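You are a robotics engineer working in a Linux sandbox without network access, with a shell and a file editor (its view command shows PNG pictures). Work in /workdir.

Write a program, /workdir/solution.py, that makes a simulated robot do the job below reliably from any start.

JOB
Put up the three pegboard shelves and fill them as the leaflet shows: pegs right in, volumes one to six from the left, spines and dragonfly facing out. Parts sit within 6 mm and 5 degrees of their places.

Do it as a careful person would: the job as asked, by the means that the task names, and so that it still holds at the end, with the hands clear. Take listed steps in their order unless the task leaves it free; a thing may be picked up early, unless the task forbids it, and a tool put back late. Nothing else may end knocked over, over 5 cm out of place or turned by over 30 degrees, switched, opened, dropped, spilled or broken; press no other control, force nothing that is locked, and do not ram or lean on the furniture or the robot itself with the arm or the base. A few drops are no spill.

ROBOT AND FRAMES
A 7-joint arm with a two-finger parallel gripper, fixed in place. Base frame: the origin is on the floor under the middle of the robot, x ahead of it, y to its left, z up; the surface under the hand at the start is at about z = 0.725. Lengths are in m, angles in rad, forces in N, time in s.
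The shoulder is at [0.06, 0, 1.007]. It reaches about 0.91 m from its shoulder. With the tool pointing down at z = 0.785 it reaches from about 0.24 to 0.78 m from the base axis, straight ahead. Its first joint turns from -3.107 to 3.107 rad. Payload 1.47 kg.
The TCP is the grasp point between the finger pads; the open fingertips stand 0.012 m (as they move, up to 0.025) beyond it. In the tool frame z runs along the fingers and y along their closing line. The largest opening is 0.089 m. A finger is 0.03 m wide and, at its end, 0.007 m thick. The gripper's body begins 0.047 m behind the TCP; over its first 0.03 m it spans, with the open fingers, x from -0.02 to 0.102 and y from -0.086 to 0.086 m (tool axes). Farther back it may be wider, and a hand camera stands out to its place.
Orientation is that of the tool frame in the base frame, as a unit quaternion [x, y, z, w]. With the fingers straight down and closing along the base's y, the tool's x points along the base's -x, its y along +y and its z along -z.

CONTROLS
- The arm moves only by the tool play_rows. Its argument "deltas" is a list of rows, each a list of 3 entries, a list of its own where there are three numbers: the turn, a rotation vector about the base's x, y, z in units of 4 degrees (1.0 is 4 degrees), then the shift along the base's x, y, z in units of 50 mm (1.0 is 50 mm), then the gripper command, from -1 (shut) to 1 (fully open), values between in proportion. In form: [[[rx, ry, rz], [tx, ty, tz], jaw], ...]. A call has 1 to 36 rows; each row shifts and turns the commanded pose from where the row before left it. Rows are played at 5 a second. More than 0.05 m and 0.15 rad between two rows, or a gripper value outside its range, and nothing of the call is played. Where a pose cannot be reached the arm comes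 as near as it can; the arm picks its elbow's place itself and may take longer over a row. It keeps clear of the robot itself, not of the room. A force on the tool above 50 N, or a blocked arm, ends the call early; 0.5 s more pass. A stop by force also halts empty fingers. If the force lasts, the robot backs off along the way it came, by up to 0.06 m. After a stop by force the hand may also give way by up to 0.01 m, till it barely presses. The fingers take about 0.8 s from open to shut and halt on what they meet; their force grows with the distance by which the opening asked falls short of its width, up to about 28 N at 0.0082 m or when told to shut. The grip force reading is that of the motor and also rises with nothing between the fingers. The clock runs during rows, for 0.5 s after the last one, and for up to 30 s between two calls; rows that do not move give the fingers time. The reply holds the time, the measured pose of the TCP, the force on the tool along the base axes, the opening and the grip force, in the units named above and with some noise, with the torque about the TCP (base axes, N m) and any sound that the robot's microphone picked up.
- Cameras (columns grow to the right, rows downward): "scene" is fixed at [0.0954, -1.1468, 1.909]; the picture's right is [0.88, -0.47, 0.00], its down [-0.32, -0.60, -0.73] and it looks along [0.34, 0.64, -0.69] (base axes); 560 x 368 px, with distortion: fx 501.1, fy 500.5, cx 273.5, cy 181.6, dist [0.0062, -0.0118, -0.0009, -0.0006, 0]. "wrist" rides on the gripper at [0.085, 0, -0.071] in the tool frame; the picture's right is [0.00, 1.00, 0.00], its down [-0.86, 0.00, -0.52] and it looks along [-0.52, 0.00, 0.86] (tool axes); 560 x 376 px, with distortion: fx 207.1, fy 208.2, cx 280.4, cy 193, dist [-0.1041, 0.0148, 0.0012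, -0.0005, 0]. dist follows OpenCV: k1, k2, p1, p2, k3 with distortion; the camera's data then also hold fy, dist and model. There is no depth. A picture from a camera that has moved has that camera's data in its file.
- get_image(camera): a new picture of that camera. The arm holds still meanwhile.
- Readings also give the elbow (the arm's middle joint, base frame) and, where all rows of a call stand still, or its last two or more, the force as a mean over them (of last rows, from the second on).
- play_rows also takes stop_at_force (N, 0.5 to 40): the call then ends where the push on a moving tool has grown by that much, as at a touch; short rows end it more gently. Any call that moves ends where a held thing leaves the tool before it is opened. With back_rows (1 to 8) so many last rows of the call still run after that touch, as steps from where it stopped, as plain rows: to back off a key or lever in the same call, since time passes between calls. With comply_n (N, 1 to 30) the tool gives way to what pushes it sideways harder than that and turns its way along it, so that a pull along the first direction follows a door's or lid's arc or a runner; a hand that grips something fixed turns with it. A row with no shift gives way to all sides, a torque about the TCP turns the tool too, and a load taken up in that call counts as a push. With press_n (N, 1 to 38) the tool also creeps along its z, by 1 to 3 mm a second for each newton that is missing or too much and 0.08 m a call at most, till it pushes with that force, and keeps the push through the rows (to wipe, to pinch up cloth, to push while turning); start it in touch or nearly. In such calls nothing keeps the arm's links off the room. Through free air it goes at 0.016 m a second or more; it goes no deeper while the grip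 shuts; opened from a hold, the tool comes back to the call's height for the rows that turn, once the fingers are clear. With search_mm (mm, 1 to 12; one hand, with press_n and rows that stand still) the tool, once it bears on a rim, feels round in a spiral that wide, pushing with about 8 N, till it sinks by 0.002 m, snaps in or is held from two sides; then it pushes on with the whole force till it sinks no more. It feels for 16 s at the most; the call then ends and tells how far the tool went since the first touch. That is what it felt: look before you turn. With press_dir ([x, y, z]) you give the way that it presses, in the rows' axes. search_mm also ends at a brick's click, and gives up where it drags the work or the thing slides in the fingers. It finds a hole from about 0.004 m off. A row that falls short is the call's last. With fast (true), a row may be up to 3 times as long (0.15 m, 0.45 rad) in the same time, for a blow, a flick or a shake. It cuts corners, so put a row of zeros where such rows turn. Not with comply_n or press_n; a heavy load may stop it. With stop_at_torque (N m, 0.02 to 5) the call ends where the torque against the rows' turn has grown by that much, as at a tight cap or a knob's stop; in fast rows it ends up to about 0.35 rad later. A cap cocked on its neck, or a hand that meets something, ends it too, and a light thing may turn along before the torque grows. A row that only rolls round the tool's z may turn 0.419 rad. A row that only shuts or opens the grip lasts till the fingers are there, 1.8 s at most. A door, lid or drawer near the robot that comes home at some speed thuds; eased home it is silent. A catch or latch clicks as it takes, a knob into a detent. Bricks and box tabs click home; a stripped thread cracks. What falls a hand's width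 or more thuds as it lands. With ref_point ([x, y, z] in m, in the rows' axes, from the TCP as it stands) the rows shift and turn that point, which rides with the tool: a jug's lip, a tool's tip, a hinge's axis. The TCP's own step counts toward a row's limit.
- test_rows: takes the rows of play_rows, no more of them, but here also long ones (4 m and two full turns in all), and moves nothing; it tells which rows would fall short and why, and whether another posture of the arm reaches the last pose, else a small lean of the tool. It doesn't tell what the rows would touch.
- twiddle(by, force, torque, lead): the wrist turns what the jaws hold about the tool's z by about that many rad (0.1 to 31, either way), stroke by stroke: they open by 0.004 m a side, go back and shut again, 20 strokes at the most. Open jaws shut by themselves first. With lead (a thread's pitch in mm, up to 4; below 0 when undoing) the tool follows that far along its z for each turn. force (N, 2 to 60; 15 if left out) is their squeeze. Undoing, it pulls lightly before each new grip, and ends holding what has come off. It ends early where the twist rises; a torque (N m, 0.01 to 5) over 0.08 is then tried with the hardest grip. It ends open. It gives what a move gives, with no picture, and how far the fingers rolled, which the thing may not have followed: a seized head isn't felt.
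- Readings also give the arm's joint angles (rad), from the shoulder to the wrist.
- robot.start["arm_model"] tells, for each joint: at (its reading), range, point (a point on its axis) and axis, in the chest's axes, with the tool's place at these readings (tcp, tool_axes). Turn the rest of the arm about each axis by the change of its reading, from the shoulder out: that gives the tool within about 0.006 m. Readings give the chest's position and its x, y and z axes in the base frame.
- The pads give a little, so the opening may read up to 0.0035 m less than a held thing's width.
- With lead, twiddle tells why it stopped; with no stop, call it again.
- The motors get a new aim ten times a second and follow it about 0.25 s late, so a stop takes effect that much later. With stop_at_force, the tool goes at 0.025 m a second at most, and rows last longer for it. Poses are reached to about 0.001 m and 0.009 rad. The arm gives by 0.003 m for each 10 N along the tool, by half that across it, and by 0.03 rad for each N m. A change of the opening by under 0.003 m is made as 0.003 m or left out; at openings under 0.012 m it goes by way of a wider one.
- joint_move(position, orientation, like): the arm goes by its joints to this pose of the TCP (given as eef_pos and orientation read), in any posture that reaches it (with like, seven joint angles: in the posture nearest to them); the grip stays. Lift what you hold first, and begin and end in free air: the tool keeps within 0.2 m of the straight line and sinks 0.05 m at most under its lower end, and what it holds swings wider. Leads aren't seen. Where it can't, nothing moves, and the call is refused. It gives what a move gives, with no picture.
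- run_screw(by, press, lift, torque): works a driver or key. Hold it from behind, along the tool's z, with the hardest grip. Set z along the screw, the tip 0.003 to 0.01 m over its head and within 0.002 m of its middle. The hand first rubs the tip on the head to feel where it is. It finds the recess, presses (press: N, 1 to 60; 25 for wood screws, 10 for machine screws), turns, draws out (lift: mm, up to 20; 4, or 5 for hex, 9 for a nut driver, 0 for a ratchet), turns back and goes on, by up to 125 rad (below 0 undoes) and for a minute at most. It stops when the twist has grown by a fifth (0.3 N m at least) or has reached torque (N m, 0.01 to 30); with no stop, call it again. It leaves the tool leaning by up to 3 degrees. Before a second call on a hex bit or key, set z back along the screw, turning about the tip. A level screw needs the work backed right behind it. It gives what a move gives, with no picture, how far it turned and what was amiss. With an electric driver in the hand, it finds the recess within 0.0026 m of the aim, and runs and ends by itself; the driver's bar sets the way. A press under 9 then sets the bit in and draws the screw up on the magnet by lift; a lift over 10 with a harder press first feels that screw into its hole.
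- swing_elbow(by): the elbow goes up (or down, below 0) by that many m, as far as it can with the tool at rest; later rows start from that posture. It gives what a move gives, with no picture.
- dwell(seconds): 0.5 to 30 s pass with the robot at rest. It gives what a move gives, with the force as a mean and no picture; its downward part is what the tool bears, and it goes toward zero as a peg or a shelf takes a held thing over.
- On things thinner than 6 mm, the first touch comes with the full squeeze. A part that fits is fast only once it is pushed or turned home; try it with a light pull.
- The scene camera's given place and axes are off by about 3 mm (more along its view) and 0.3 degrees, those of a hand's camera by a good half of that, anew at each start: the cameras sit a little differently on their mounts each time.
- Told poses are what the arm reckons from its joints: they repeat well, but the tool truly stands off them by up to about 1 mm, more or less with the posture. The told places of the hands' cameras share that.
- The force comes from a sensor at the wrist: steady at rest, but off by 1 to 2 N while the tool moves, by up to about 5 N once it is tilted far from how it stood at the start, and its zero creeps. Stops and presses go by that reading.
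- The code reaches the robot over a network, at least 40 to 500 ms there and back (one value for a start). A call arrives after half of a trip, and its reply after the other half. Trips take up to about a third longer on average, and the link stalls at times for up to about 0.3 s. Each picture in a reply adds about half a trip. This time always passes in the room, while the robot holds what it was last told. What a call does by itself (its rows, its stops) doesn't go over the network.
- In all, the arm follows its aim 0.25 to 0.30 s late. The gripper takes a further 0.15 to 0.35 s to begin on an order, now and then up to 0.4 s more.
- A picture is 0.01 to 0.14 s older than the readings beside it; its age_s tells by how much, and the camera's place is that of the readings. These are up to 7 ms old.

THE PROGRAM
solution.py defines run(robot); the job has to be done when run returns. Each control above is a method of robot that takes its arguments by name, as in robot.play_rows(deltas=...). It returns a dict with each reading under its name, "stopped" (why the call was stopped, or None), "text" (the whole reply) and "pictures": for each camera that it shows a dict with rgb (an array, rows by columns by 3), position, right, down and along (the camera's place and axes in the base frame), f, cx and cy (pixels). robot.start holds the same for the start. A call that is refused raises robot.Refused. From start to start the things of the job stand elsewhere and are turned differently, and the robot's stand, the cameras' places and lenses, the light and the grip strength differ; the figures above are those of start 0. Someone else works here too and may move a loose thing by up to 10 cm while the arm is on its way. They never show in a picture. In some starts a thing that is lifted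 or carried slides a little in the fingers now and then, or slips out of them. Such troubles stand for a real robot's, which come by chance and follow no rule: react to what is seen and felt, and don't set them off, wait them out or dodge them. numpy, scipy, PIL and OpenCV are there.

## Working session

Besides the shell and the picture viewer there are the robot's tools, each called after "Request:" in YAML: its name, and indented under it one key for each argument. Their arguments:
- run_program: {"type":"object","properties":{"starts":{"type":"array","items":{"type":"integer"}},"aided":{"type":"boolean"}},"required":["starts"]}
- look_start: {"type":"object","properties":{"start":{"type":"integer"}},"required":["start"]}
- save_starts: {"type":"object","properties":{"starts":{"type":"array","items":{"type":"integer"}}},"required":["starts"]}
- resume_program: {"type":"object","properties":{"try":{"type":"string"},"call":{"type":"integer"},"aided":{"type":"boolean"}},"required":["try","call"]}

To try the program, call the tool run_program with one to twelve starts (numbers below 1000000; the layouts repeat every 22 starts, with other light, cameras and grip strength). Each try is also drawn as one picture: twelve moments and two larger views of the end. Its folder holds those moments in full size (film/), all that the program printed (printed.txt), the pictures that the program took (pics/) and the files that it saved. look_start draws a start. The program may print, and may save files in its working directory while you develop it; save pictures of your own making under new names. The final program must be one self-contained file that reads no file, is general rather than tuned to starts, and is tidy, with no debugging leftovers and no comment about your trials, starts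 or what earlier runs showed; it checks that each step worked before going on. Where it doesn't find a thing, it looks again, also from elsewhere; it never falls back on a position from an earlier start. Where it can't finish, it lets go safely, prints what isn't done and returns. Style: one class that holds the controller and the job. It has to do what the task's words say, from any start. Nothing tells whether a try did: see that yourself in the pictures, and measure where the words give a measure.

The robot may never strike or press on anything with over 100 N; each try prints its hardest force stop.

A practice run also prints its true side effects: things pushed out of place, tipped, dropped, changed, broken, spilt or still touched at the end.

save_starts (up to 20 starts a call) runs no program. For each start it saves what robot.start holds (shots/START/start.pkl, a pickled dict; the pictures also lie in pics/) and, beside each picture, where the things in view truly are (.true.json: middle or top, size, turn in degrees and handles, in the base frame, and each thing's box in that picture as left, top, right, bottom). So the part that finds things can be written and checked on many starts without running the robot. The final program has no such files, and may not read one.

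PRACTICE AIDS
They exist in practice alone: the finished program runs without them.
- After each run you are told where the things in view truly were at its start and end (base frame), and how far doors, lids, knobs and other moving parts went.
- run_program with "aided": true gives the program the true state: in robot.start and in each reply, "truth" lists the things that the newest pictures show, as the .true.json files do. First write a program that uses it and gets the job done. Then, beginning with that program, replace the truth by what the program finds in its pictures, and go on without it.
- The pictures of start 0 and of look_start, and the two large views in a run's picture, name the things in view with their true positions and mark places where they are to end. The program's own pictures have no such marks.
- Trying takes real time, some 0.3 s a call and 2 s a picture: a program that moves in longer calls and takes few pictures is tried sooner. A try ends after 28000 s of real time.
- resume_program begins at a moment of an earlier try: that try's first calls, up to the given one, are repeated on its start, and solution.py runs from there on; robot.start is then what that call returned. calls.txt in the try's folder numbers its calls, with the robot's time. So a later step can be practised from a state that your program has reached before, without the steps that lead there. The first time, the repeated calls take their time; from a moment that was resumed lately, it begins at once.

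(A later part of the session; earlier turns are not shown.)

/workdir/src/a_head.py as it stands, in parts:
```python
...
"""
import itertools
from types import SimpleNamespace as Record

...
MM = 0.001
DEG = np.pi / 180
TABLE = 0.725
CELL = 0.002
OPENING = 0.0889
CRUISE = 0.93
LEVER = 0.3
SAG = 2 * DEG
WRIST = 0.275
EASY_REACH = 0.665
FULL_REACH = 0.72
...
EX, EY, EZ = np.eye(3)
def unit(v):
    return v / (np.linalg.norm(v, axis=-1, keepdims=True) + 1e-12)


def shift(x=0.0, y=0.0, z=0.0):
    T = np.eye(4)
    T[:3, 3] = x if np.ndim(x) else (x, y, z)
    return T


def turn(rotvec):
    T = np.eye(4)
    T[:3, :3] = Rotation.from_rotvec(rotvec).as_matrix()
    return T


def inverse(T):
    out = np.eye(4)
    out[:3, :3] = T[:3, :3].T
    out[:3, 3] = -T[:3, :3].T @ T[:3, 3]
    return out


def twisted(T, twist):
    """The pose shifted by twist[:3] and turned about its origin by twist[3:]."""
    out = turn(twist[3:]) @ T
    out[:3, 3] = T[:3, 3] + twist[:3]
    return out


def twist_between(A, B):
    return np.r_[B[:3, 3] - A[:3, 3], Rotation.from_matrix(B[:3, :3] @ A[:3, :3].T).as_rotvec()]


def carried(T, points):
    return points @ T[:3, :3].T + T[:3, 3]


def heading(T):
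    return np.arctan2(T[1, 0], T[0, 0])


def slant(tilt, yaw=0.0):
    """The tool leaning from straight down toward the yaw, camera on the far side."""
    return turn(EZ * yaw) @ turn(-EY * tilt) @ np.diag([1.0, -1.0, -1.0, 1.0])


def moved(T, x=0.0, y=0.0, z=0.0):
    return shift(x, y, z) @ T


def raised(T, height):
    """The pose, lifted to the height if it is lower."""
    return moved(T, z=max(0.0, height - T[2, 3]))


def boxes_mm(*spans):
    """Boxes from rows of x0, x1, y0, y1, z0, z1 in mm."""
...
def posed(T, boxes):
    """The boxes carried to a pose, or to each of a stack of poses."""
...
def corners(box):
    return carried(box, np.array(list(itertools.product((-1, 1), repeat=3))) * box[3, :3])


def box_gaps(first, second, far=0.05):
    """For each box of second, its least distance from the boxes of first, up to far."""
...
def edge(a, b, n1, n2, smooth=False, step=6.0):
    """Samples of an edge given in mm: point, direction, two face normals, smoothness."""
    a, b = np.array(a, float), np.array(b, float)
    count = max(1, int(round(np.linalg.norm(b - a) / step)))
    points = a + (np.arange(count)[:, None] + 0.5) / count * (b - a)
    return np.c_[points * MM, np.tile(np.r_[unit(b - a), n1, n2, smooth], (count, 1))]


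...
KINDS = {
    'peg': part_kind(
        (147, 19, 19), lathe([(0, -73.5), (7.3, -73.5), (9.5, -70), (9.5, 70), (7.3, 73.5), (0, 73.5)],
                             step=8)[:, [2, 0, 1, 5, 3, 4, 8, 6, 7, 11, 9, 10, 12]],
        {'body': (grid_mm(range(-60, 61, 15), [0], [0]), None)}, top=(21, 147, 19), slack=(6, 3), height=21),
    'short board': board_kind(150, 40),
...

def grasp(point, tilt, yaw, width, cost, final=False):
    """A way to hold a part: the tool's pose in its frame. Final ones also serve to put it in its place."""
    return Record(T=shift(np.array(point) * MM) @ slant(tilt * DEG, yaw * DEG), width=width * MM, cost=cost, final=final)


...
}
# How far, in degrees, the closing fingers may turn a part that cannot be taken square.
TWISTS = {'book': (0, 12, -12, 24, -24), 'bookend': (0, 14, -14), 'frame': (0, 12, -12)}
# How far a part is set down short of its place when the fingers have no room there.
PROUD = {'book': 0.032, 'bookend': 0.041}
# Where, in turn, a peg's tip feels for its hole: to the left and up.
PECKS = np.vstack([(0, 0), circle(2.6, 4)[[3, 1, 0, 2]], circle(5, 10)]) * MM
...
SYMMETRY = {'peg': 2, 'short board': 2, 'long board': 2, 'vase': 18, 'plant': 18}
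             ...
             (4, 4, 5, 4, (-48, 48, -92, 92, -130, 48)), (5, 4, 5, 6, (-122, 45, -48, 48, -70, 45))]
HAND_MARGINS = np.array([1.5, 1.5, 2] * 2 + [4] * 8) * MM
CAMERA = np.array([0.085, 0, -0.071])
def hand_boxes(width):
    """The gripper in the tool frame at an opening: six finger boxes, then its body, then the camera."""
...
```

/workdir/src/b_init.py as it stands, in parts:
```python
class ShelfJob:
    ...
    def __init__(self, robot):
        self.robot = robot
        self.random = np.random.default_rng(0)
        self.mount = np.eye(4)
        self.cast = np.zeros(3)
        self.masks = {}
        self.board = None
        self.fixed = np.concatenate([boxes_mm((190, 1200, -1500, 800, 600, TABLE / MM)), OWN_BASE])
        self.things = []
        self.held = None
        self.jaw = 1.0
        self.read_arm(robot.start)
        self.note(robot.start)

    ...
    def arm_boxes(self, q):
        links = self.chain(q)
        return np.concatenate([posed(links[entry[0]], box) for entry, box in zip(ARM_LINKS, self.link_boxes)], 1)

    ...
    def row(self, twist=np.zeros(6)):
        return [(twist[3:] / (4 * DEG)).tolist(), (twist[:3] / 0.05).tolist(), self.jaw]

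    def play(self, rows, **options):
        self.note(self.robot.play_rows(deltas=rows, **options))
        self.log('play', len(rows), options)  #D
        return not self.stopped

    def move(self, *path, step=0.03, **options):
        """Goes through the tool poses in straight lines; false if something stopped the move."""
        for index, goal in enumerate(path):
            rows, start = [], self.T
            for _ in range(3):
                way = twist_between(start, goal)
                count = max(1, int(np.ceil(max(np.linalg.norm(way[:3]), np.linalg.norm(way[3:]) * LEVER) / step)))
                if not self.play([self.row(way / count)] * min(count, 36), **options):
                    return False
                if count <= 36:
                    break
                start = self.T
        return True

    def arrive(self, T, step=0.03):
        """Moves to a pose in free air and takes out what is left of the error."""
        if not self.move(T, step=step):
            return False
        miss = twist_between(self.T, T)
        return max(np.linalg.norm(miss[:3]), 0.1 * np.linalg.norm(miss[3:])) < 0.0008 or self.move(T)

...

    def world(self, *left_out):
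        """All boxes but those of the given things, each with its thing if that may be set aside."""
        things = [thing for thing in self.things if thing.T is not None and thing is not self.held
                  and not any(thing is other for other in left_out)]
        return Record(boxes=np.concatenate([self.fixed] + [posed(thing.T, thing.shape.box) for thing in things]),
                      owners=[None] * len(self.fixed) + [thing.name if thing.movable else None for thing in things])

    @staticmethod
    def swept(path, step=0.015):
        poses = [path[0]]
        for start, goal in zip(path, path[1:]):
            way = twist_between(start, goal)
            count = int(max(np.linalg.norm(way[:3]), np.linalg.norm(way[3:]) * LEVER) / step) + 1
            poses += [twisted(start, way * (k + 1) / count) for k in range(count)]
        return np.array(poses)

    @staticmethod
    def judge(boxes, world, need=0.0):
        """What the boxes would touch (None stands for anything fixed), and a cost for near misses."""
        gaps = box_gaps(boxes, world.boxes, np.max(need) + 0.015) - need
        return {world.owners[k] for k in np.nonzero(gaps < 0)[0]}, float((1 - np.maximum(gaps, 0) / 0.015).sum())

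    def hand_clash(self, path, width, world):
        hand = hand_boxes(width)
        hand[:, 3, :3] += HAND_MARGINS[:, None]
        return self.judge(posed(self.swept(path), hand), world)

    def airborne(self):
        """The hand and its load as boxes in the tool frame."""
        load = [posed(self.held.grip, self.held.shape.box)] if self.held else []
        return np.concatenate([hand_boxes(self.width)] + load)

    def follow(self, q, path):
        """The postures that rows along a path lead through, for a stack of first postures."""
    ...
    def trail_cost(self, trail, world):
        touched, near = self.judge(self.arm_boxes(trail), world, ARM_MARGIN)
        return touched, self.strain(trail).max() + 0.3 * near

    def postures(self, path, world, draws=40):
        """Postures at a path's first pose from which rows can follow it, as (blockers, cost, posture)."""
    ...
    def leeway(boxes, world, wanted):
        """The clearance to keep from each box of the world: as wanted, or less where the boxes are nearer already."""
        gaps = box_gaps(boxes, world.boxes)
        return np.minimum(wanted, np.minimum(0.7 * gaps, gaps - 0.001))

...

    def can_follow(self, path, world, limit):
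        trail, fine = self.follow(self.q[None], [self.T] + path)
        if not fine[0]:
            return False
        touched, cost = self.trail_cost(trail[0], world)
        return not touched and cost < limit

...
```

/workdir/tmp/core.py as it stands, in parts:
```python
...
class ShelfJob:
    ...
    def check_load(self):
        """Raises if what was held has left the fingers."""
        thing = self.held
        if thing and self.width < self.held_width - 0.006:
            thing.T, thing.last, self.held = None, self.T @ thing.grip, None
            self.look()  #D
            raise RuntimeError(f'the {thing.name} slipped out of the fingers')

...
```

```bash
cd /workdir && mkdir -p old && cp -r src old/src_v1 && python - <<'E'
p='src/a_head.py'; s=open(p).read()
s=s.replace("import itertools\n","import functools\nimport heapq\nimport itertools\n")
s=s.replace("CRUISE = 0.93\n","CRUISE = 0.93\nPAD = 0.009\n")
old=s[s.index("def grasp(point, tilt"):s.index("# How far, in degrees, the closing fingers")]
new='''def grasp(point, tilt, yaw, width, cost):
    """A way to hold a part, given in mm and degrees: the tool's pose in the part's frame."""
    return Record(T=shift(np.array(point) * MM) @ slant(tilt * DEG, yaw * DEG), width=width * MM, cost=cost)


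def lead(tilt):
    """How far, in mm, a finger's foremost corner stands ahead of the TCP."""
    return 24 * np.sin(tilt * DEG) + 15.5 * np.cos(tilt * DEG)


def board_grasps(offsets):
    """Holds by the front edge, with the fingers on the two faces."""
    return [Record(T=shift(x * MM, y * MM) @ turn(EZ * yaw * DEG) @ turn(EY * np.pi / 2) @ turn(EZ * roll * DEG),
                   width=0.016, cost=abs(yaw) / 40 + abs(y) / 25 + cost)
            for x, cost in ((-23, 0), (-37, 1.5)) for y in offsets for yaw in (0, 15, -15, 30, -30) for roll in (90, -90)]


# The holds with which a part can be put in its place.
FINAL_GRASPS = {
    'peg': [grasp((-17, 0, 13), tilt, 0, 19, abs(tilt - 48) / 15) for tilt in (40, 48, 56)],
    'short board': board_grasps([0]),
    'long board': board_grasps([0, -20, 20, -40, 40]),
    'book': [grasp((-15 - lead(tilt), 0, z), tilt, 0, 22, abs(tilt - 25) / 40 + (z - 34) / 15)
             for tilt in (5, 18, 30, 45, 58) for z in (34, 46)],
    'bookend': [grasp((-6 * way, -1, z), tilt, 90 - 90 * way, 39, abs(tilt - 56) / 30 + (z + 6) / 15)
                for way in (1, -1) for tilt in (45, 56, 68) for z in (-6, 4)],
    'frame': [grasp((-5, 0, z), tilt, 0, 68, abs(tilt - 52) / 30 + z / 20) for tilt in (52, 62) for z in (2, 16)],
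    'vase': [grasp((-4, 0, z), tilt, 0, 22, cost) for tilt, z, cost in ((50, 46, 0), (60, 42, 0.3), (72, 38, 0.8),
                                                                        (38, 48, 0.3))],
    'plant': [grasp((-5, 0, z), tilt, 0, 48, cost) for tilt, z, cost in ((55, -4, 0), (65, -4, 0.3), (42, 0, 0.3))],
}
# Where else a part may be pinched: the fingers' closing line, the width along it, and the pads' middle with its cost.
PINCHES = {
    'peg': [(EY, 19, {(0, 0, 0): 0})],
    'short board': [(EZ, 16, {(0, 0, 0): 0, (-25, 0, 0): 0.5, (25, 0, 0): 0.5, (0, -50, 0): 1, (0, 50, 0): 1})],
    'long board': [(EZ, 16, {(x, y, 0): abs(y) / 25 + 0.3 for x in (-20, 20) for y in (-30, 0, 30)})],
    'book': [(EY, 22, {(x, 0, z): abs(x) / 50 + {0: 0, 42: 0.6, 65: 3}[abs(z)]
                       for x in (-26, 0, 26) for z in (-42, 0, 42, 65)})],
    'bookend': [(EX, 48, {(0, -4, -12): 0, (0, -5, 8): 0.7}), (EY, 39, {(0, -1, -14): 0.7, (0, -2, 4): 2})],
    'frame': [(EY, 68, {(0, 0, 0): 0, (0, 0, 22): 0.4, (0, 0, -22): 0.4}),
              (EX, 22, {(0, 0, 0): 0, (0, 0, 22): 0.4, (0, -22, 22): 1, (0, 22, 22): 1})],
    'vase': [(EY, 22, {(0, 0, 34): 0.3}), (EY, 46, {(0, 0, -12): 0.6})],
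    'plant': [(EY, 48, {(0, 0, -4): 0})],
}
'''
s=s.replace(old,new)
old=s[s.index("# How far a part is set down short"):s.index("# Where, in turn, a peg's tip")]
s=s.replace(old,'''# Where, in mm from its place, a part is set down when the fingers have no room there; it is then pushed home.
STANDOFFS = {'book': ((-34, 0), (-42, 0)), 'bookend': ((0, -22), (0, -28))}
''')
s+='''

def clears_part(hold, kind):
    """Whether the gripper's body stays off the part that it holds."""
    return box_gaps(posed(hold.T, hand_boxes(hold.width)[6:]), KINDS[kind].box)[0] > 0.007


@functools.lru_cache(maxsize=None)
def grasps(kind, final):
    """The final holds of a kind, or those and its pinches from all sides, each as deep as the gripper allows."""
    found = [hold for hold in FINAL_GRASPS[kind] if clears_part(hold, kind)]
    for line, width, middles in () if final else PINCHES[kind]:
        for middle, angle, roll in itertools.product(middles, np.arange(0, 360, 15) * DEG, (0, np.pi)):
            T = shift(np.array(middle) * MM) @ turn(line * angle) @ turn(np.cross(EY, line) * np.pi / 2) @ turn(EZ * roll)
            holds = (Record(T=T @ shift(z=-PAD - back), width=width * MM, cost=middles[middle] + 15 * back)
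                     for back in np.arange(0, 0.021 if middle != (0, 0, 0) or width > 30 else 0.04, 0.004))
            found += itertools.islice((hold for hold in holds if clears_part(hold, kind)), 1)
    return found
'''
open(p,'w').write(s)

p='src/b_init.py'; s=open(p).read()
old=s[s.index("    def move(self, *path"):s.index("    def arrive(self")]
s=s.replace(old,'''    def glide(self, path, step=0.03, **options):
        """Goes through the tool poses without a halt; false if something stopped the move."""
        poses = self.swept([self.T, *path], step)
        rows = [self.row(twist_between(a, b)) for a, b in zip(poses, poses[1:])]
        return all(self.play(rows[k:k + 36], **options) for k in range(0, len(rows), 36))

    def move(self, *path, **options):
        """Goes from one tool pose to the next in straight lines; false if something stopped the move."""
        return all(self.glide([goal], **options) for goal in path)

''')
old=s[s.index("    def world(self"):s.index("    @staticmethod\n    def swept")]
s=s.replace(old,'''    def world(self, *left_out):
        """All boxes but those of the given things, each with its thing's name if that may be set aside."""
        things = [thing for thing in self.things if thing.T is not None and thing is not self.held
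                  and not any(thing is other for other in left_out)]
        return Record(boxes=np.concatenate([self.fixed] + [posed(thing.T, thing.shape.box) for thing in things]),
                      owners=[None] * len(self.fixed)
                      + [thing.name if thing.movable and thing.name not in self.stuck else None for thing in things])

''')
s=s.replace("        self.held = None\n        self.jaw","        self.stuck = set()\n        self.held = None\n        self.jaw")
old=s[s.index("    def can_follow(self"):]
s=s.replace(old,'''    def rows_cost(self, path, world):
        """What it costs the arm to follow a path by rows from its present posture; infinite if it cannot."""
        trail, fine = self.follow(self.q[None], [self.T] + path)
        touched, cost = self.trail_cost(trail[0], world) if fine[0] else (True, 0)
        return np.inf if touched else cost

    def routes(self, A, B, boxes, world):
        """The arcs round the shoulder on which boxes on the tool get clear from one pose to another, lowest first."""
        centre = shift(*self.points[0, :2])
        bearings = [np.arctan2(*(T[:2, 3] - centre[:2, 3])[::-1]) for T in (A, B)]
        start, end = (turn(-EZ * bearing) @ inverse(centre) @ T for bearing, T in zip(bearings, (A, B)))
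        ways = [twist_between(start, end)]
        angle = np.linalg.norm(ways[0][3:])
        if angle > 1.8:
            ways.append(np.r_[ways[0][:3], ways[0][3:] * (1 - 2 * np.pi / angle)])
        need = self.leeway(posed(np.array([A, B]), boxes), world, 0.03)
        count = 2 if np.linalg.norm(twist_between(A, B) * (1, 1, 1, LEVER, LEVER, LEVER)) < 0.15 else 8
        for (up, inward), way in itertools.product(DETOURS, ways):
            shares = np.arange(1, count + 1) / count
            route = [centre @ turn(EZ * np.interp(share, (0, 1), bearings))
                     @ moved(twisted(start, way * share), -inward * bump, 0, up * bump)
                     for share, bump in zip(shares, np.minimum(1, 4 * np.minimum(shares, 1 - shares)))]
            if not self.judge(posed(self.swept([A] + route, 0.025), boxes), world, need)[0]:
                yield route

    def go_by_rows(self, path, around, limit):
        """Goes to a path's first pose by rows, if that is clear and leaves the arm fit for the rest."""
        world, best = self.world(), None
        for route in itertools.islice(self.routes(self.T, path[0], self.airborne(), world), 5):
            cost = max(self.rows_cost(route, world), self.rows_cost(route + path, around))
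            if cost < limit:
                best, limit = route, cost - 0.5
                if cost < 1:
                    break
        if best is None:
            return False
        arrived = self.glide(best, 0.032 if self.held else 0.042)
        self.check_load()
        return arrived and self.rows_cost(path, around) < limit + 2.5

    def go_by_joints(self, path, around):
        """Goes to a path's first pose by joint moves, trying one sort of posture after another."""
        tried = []
        for touched, cost, q in self.postures(path, around, 160):
            if touched or len(tried) > 3 or any(np.abs(q - other).max() < 0.5 for other in tried):
                continue
            tried.append(q)
            arrived = self.travel(q, self.world())
            self.check_load()
            if arrived and self.rows_cost(path, around) < cost + 1.5:
                return True
        return False

    def rise(self, height):
        """Lifts the tool, and draws it in where the arm would be too stretched; false if it cannot."""
        world, inward = self.world(), unit((self.points[1] - self.T[:3, 3]) * (1, 1, 0))
        need = np.minimum(self.leeway(posed(self.T, self.airborne()), world, 0.0), -0.002)
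        for way in (EZ, unit(EZ + 0.5 * inward), unit(EZ + 1.5 * inward), inward):
            goal = moved(self.T, way * height)
            if (not self.judge(posed(self.swept([self.T, goal])[1:], self.airborne()), world, need)[0]
                    and self.rows_cost([goal], world) < 8):
                return self.move(goal, step=0.02)
        return False

    def go_to_start(self, path, thing=None):
        """Brings the tool to a path's first pose, in a posture from which rows can follow the path with the thing.

        A load goes by rows if it can. Joint moves need more room, so where refused they begin and end higher up.
        """
        around, inward = self.world(thing), unit((self.points[1] - path[0][:3, 3]) * (1, 1, 0))
        if self.go_by_rows(path, around, 7 if self.held else 1) or self.go_by_joints(path, around):
            return
        for height, back in ((0.06, 0.02), (0.1, 0.08), (0.16, 0.02), (0.2, 0.1)):
            entry = [moved(path[0], height * EZ + back * inward)] + path
            if self.T[2, 3] < TABLE + 0.4:
                self.rise(0.06)
                self.check_load()
            if self.go_by_rows(path, around, 4):
                return
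            if self.go_by_joints(entry, around) and self.move(path[0]):
                return
        self.check_load()
        raise RuntimeError('the arm found no way there')
''')
open(p,'w').write(s)
p='src/a_head.py'; s=open(p).read()
s=s.replace("HAND_MARGINS =","# How far, in m, a way through the air may be drawn up and in toward the robot.\nDETOURS = ((0, 0), (0.03, 0.03), (0, 0.08), (0.07, 0.07), (0.03, 0.15), (0.12, 0.04), (0.12, 0.15), (0.2, 0.2))\nHAND_MARGINS =")
open(p,'w').write(s)
E
cat > src/f_plan.py <<'E'
    # ---------------------------------------------------------------- planning

    def on_board(self, T, x=0.0, y=0.0, z=0.0):
        """The pose shifted along the pegboard's axes."""
        return moved(T, self.board[:3, :3] @ (x, y, z))

    def stretch(self, T):
        """How far the wrist is from the shoulder."""
        return np.linalg.norm(carried(T, -WRIST * EZ) - self.points[1])

    @staticmethod
    def foot(thing, T):
        """The point under a thing's middle at the height of its lowest edge."""
        return np.r_[T[:2, 3], T[2, 3] + (thing.shape.edges[:, :3] @ T[2, :3]).min()]

    def shelved(self, thing, T):
        """Whether a thing at T is up at the pegboard, and not on the table."""
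        return self.foot(thing, T)[2] > TABLE + 0.06 and carried(inverse(self.board), T[:3, 3])[0] > -0.125

    def ways(self, thing, T, at, slanted=False):
        """The tool's ways to its pose at a thing at T, with the thing and without it; each is far, near and at."""
        def path(*offsets):
            return [self.on_board(at, *offset) for offset in offsets] + [at]

        if not self.shelved(thing, T):
            back, foot = -at[:3, 2], self.foot(thing, T)
            high = moved(raised(shift(foot + 0.06 * EZ), TABLE + 0.165), unit(back * (1, 1, 0)) * 0.12 * slanted)
            for lean in np.arange(0, 37, 6) * DEG:
                far = high @ turn(np.cross(unit(foot - self.points[1]), EZ) * lean) @ shift(-foot) @ at
                if self.stretch(far) < EASY_REACH:
                    break
            away = back + 0.3 * EZ if slanted else EZ
            return ([far, moved(at, unit(away) * 0.05), at],
                    [far, moved(at, unit(away - at[:3, 1] * (away @ at[:3, 1])) * 0.065), at])
        if thing.kind == 'peg':
            return (path((-0.14, 0, max(0.0, CRUISE - at[2, 3])), (-0.056, 0, 0)),
                    path((-0.09, 0, 0.06), (-0.045, 0, 0.03)))
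        if thing.kind.endswith('board'):
            over = max(0.03, 0.98 - at[2, 3])
            return path((-0.13, 0, over), (-0.02, 0, 0.025)), path((-0.1, 0, over / 2), (-0.07, 0, 0))
        side = -0.007 * (thing.kind == 'book')
        return path((-0.12, side, 0.06), (0, side, 0.025)), path((-0.11, 0, 0.077), (-0.055, 0, 0.038))

    @staticmethod
    def squared(T, pick):
        """Where a thing at T will stand once the fingers have shut on it."""
        pad = shift(carried(T @ pick.flip @ pick.hold.T, PAD * EZ))
        return pad @ turn(EZ * pick.twist) @ inverse(pad) @ T @ pick.flip

    def pick_ways(self, thing, pick):
        T = self.squared(thing.T, pick)
        return self.ways(thing, T, T @ pick.hold.T, pick.slanted)

    def picks(self, thing, final):
        """The ways to take a thing that are within reach, not yet checked for room."""
        count, floor, found = SYMMETRY.get(thing.kind, 1), self.foot(thing, thing.T)[2], []
        twists = TWISTS.get(thing.kind, [0]) if thing.T[2, 2] > 0.99 else [0]
        for hold, k in itertools.product(grasps(thing.kind, final), range(count)):
            flip = turn(EZ * 2 * np.pi * k / count)
            at, cost = thing.T @ flip @ hold.T, hold.cost
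            level = abs(at[2, 1]) < 0.5
            sunk = floor + 0.003 - (at[2, 3] + 0.024 * at[2, 2] - 0.0155 * abs(at[2, 0])) if level else 0
            if at[2, 2] > 0.1 or sunk > (0.012 if final else 0.016) or self.stretch(at) > FULL_REACH + 0.04:
                continue
            if sunk > 0:
                hold = Record(T=inverse(thing.T @ flip) @ moved(at, z=sunk), width=hold.width)
            if not final:
                cost += 0.8 * (1 + at[2, 2]) * level + 10 * np.linalg.norm(carried(at, PAD * EZ)[:2] - thing.T[:2, 3])
            found += [Record(hold=hold, flip=flip, twist=twist * DEG, blockers=set(),
                             cost=cost + 50 * max(sunk, 0) + (abs(twist) / 8 + 1) * bool(twist),
                             checks=[self.check_grasp, self.check_pick, self.check_arm]) for twist in twists]
        return found

    def load_clash(self, thing, path, hold, world):
        load = posed(inverse(hold.T), thing.shape.box)
        need = np.minimum(self.leeway(posed(path[2], load), world, 0.0), -0.002)
        return self.judge(posed(self.swept(path[:2]), load), world, need)[0]

    def check_grasp(self, thing, pick, world):
        at = self.squared(thing.T, pick) @ pick.hold.T
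        pick.blockers = {None} if self.stretch(at) > FULL_REACH else self.hand_clash(
            [at], min(pick.hold.width + ROOMS[-1] + 0.05 * abs(pick.twist), OPENING), world)[0]

    def check_pick(self, thing, pick, world):
        """Gives a pick the path and the opening that meet the least."""
        rated = []
        for pick.slanted, room in itertools.product((False, True), ROOMS):
            loaded, empty = self.pick_ways(thing, pick)
            if abs((empty[1] - empty[2])[:3, 3] @ empty[2][:3, 2]) < 0.01:
                continue
            opening = min(pick.hold.width + room + 0.05 * abs(pick.twist), OPENING)
            touched, near = self.hand_clash(empty, opening, world)
            touched |= self.hand_clash(loaded, pick.hold.width, world)[0] | self.load_clash(thing, loaded, pick.hold, world)
            rated.append(Record(cost=pick.cost + 0.5 * near + 0.5 * pick.slanted + 150 * (ROOMS[0] - room),
                                blockers=touched, slanted=pick.slanted, opening=opening, path=empty + loaded[1::-1]))
            if not touched:
                break
        vars(pick).update(vars(min(rated, key=self.price, default=Record(blockers={None}))))

    @staticmethod
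    def release_width(thing, hold):
        return min(hold.width + (0.022 if thing.kind.endswith('board') else 0.013), OPENING)

    def check_place(self, thing, place, world):
        """Gives a place its path, and finds what stands in that."""
        at = place.T @ place.hold.T
        if at[2, 2] > 0.1 or self.stretch(at) > FULL_REACH:
            place.blockers = {None}
            return
        loaded, empty = self.ways(thing, place.T, at)
        place.path = loaded + empty[1::-1]
        touched, near = self.hand_clash(place.path, self.release_width(thing, place.hold), world)
        place.blockers = touched | self.load_clash(thing, loaded, place.hold, world)
        place.cost += 0.5 * near
        if place.blockers and place.spare:
            place.blockers = {None}

    def check_arm(self, thing, option, world):
        """Adds what the arm makes of an option's path."""
        touched, cost, option.q = (self.postures(option.path, world) or [({None}, 0.0, None)])[0]
        option.blockers = option.blockers | touched
        option.cost += 0.5 * cost

    def check_carry(self, thing, plan, world):
        """Joins a plan's pick and place by a route on which rows can carry the thing."""
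        hold, rated = plan.pick.hold, []
        boxes = np.concatenate([hand_boxes(hold.width), posed(inverse(hold.T), thing.shape.box)])
        for route in itertools.islice(self.routes(plan.pick.path[-1], plan.place.path[0], boxes, world), 3):
            path = plan.pick.path + route + plan.place.path
            for touched, cost, q in self.postures(path, world)[:1]:
                rated.append(Record(path=path, q=q, blockers=touched, cost=0.5 * cost))
            if rated and self.price(rated[-1]) < 1.2:
                break
        vars(plan).update(vars(min(rated, key=self.price, default=Record(blockers={None}))))

    def check_onward(self, thing, plan, world):
        """Rules out a plan after which the thing could not be taken straight to its place."""
        target = plan.targets[0]
        if not hasattr(target, 'serves'):
            here, thing.T = thing.T, target.T
            onward = self.plan_final(thing)
            thing.T, target.serves = here, bool(onward) and not onward.pick.blockers
        if not target.serves:
            plan.blockers = {None}

    @staticmethod
    def price(*options):
        """The options' costs, with a guess for the checks still to come and a fee for each thing in the way."""
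        blockers = set().union(*(option.blockers for option in options))
        if None in blockers:
            return np.inf
        return 10 * len(blockers) + sum(option.cost + 0.9 * len(getattr(option, 'checks', ())) for option in options)

    def cheapest(self, thing, picks, targets, checks=()):
        """The best plan from one of the picks to one of the targets. Each is checked only as far as is needed."""
        world, places, queue, order, effort = self.world(thing), {}, [], itertools.count(), 0

        def enter(plan):
            price = self.price(plan, plan.pick, plan.place)
            if price < np.inf:
                heapq.heappush(queue, (price, next(order), plan))

        def propose(pick, targets):
            while targets:
                place = places.setdefault((id(pick.hold), len(targets)), Record(
                    **vars(targets[0]), hold=pick.hold, blockers=set(), checks=[self.check_place, self.check_arm]))
                if None not in place.blockers:
                    return enter(Record(pick=pick, place=place, targets=targets, fresh=True, cost=0.0, blockers=set(),
                                        checks=[self.check_carry, *checks]))
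                targets = targets[1:]

        for pick in picks:
            propose(pick, targets)
        while queue and effort < 250:
            known, _, plan = heapq.heappop(queue)
            part = max(plan.pick, plan.place, key=lambda option: len(option.checks))
            part = part if part.checks else plan
            if self.price(plan, plan.pick, plan.place) < known + 1e-6:
                if not part.checks:
                    plan.blockers = plan.blockers | plan.pick.blockers | plan.place.blockers
                    plan.cost = known
                    return plan
                effort += (part is plan) * 3 + (len(part.checks) == 1)
                part.checks.pop(0)(thing, part, world)
            if plan.fresh and (len(plan.pick.checks) < 2 or None in plan.place.blockers):
                plan.fresh = False
                propose(plan.pick, plan.targets[1:])
            enter(plan)
        return None

    def final_targets(self, thing):
        """A thing's place, and the spots from which it can be pushed there."""
        offsets = [(0, 0), *STANDOFFS.get(thing.kind, ())]
        return [Record(T=self.on_board(thing.goal, x * MM, y * MM), cost=2.0 * k, spare=False)
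                for k, (x, y) in enumerate(offsets)]

    def plan_final(self, thing):
        return self.cheapest(thing, self.picks(thing, True), self.final_targets(thing))

    def room_for(self, *options):
        """The boxes that the hand and the arm sweep on the options' paths."""
        swept = []
        for option in options:
            swept += [posed(self.swept(option.path, 0.04), hand_boxes(0.05)),
                      self.arm_boxes(self.follow(option.q[None], option.path)[0][0, ::2])]
        return np.concatenate([boxes.reshape(-1, 4, 4) for boxes in swept])

    def free_spots(self, thing, stance, yaws, keep_free=(), count=30):
        """Targets on the table, away from the work and from other things, with the stance turned to the robot."""
        others, found, kept = self.world(thing).boxes[1:], [], []
        height = -self.foot(thing, stance)[2]
        for x, y in itertools.product(np.arange(-560, -170, 30), np.arange(-800, 380, 30)):
            spot = carried(self.board, np.array([x, y, 0]) * MM) + height * EZ
            away = spot[:2] - self.points[0, :2]
            for yaw, fee in yaws.items() if 0.27 < np.linalg.norm(away) < 0.8 else ():
                T = shift(spot) @ turn(EZ * (np.arctan2(away[1], away[0]) + yaw * DEG)) @ stance
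                box = posed(moved(T, z=0.001), thing.shape.box)
                room = box_gaps(box, others, 0.07).min()
                if (room > 0.035 and corners(box[0])[:, 0].min() > self.board[0, 3] + TABLE_EDGE + 0.02
                        and all(box_gaps(box, boxes).min() > 0.015 for boxes in keep_free)):
                    found.append(Record(T=T, yaw=yaw, spare=True, cost=fee + 50 * (0.07 - room) + 2 * (y > -400)
                                        + 6 * abs(np.linalg.norm(away) - 0.6)))
        for spot in sorted(found, key=lambda spot: spot.cost):
            near = [other for other in kept if other.yaw == spot.yaw]
            if len(near) < count and all(np.linalg.norm((spot.T - other.T)[:2, 3]) > 0.055 for other in near):
                kept.append(spot)
        return kept

    def plan_aside(self, thing, for_regrip=False, keep_free=()):
        """A plan to stand a thing on a free spot; for a regrip, on one from which it can go to its place."""
        stance = turn(EZ * (heading(thing.goal) - heading(self.board))) @ thing.shape.rest
        yaws = (0, 30, -30, 60, -60, 90) if thing.kind.endswith('board') else (0,)
        spots = self.free_spots(thing, stance, {yaw: abs(yaw) / 90 for yaw in yaws}, keep_free)
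        return self.cheapest(thing, self.picks(thing, False), spots, [self.check_onward] * for_regrip)

    def plan_push(self, thing, T, way):
        """A path on which the shut fingertips push a thing, low down, along one of the pegboard's axes to T."""
        world, half, along = self.world(thing), thing.shape.half, self.board[:3, :3] @ way
        travel = max(0.0, (T[:3, 3] - thing.T[:3, 3]) @ along)
        height = 0.0 if half[2] < 0.02 else 0.02 - 0.004 * way[1] - half[2]
        point = T[:3, 3] - along * (half @ way) + T[:3, 2] * height + self.board[:3, 1] * -0.003 * (
            thing.kind == 'book') * way[0]
        options = []
        for tilt, yaw, roll in itertools.product((57, 48, 67), (35, 20, 50) if way[1] else (0,),
                                                 (0,) if thing.kind == 'peg' else (90, -90)):
            at = slant(tilt * DEG, heading(self.board) + yaw * DEG) @ turn(EZ * roll * DEG)
            tips = corners(boxes_mm((-15.5, 15.5, -7.5, 7.5, 25, 25))[0]) @ at[:3, :3].T
            at[:3, 3] = point - tips[tips @ along > (tips @ along).max() - 0.002].mean(0)
            near = moved(at, -along * (travel + 0.012))
            path = [self.on_board(near, x=-0.06, z=0.1), near, at]
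            touched, cost = self.hand_clash(path[:2] + [moved(at, -along * 0.007)], 0.0, world)
            options.append(Record(path=path, blockers=touched, cost=0.3 * cost + abs(tilt - 57) / 20))
            if None not in touched:
                self.check_arm(thing, options[-1], world)
                if self.price(options[-1]) < 1.5:
                    break
        return min(options, key=self.price)
E
python - <<'E'
p='/workdir/src/a_head.py'; s=open(p).read()
s=s.replace("# Where, in turn, a peg's tip","# By how much the fingers open wider than a part: if there is room, and where there is little.\nROOMS = (0.016, 0.010, 0.006)\n# Where, in turn, a peg's tip")
s=s.replace("CELL = 0.002\n","TABLE_EDGE = -0.618\nCELL = 0.002\n")
open(p,'w').write(s)
E
```

```text
(no output)
```

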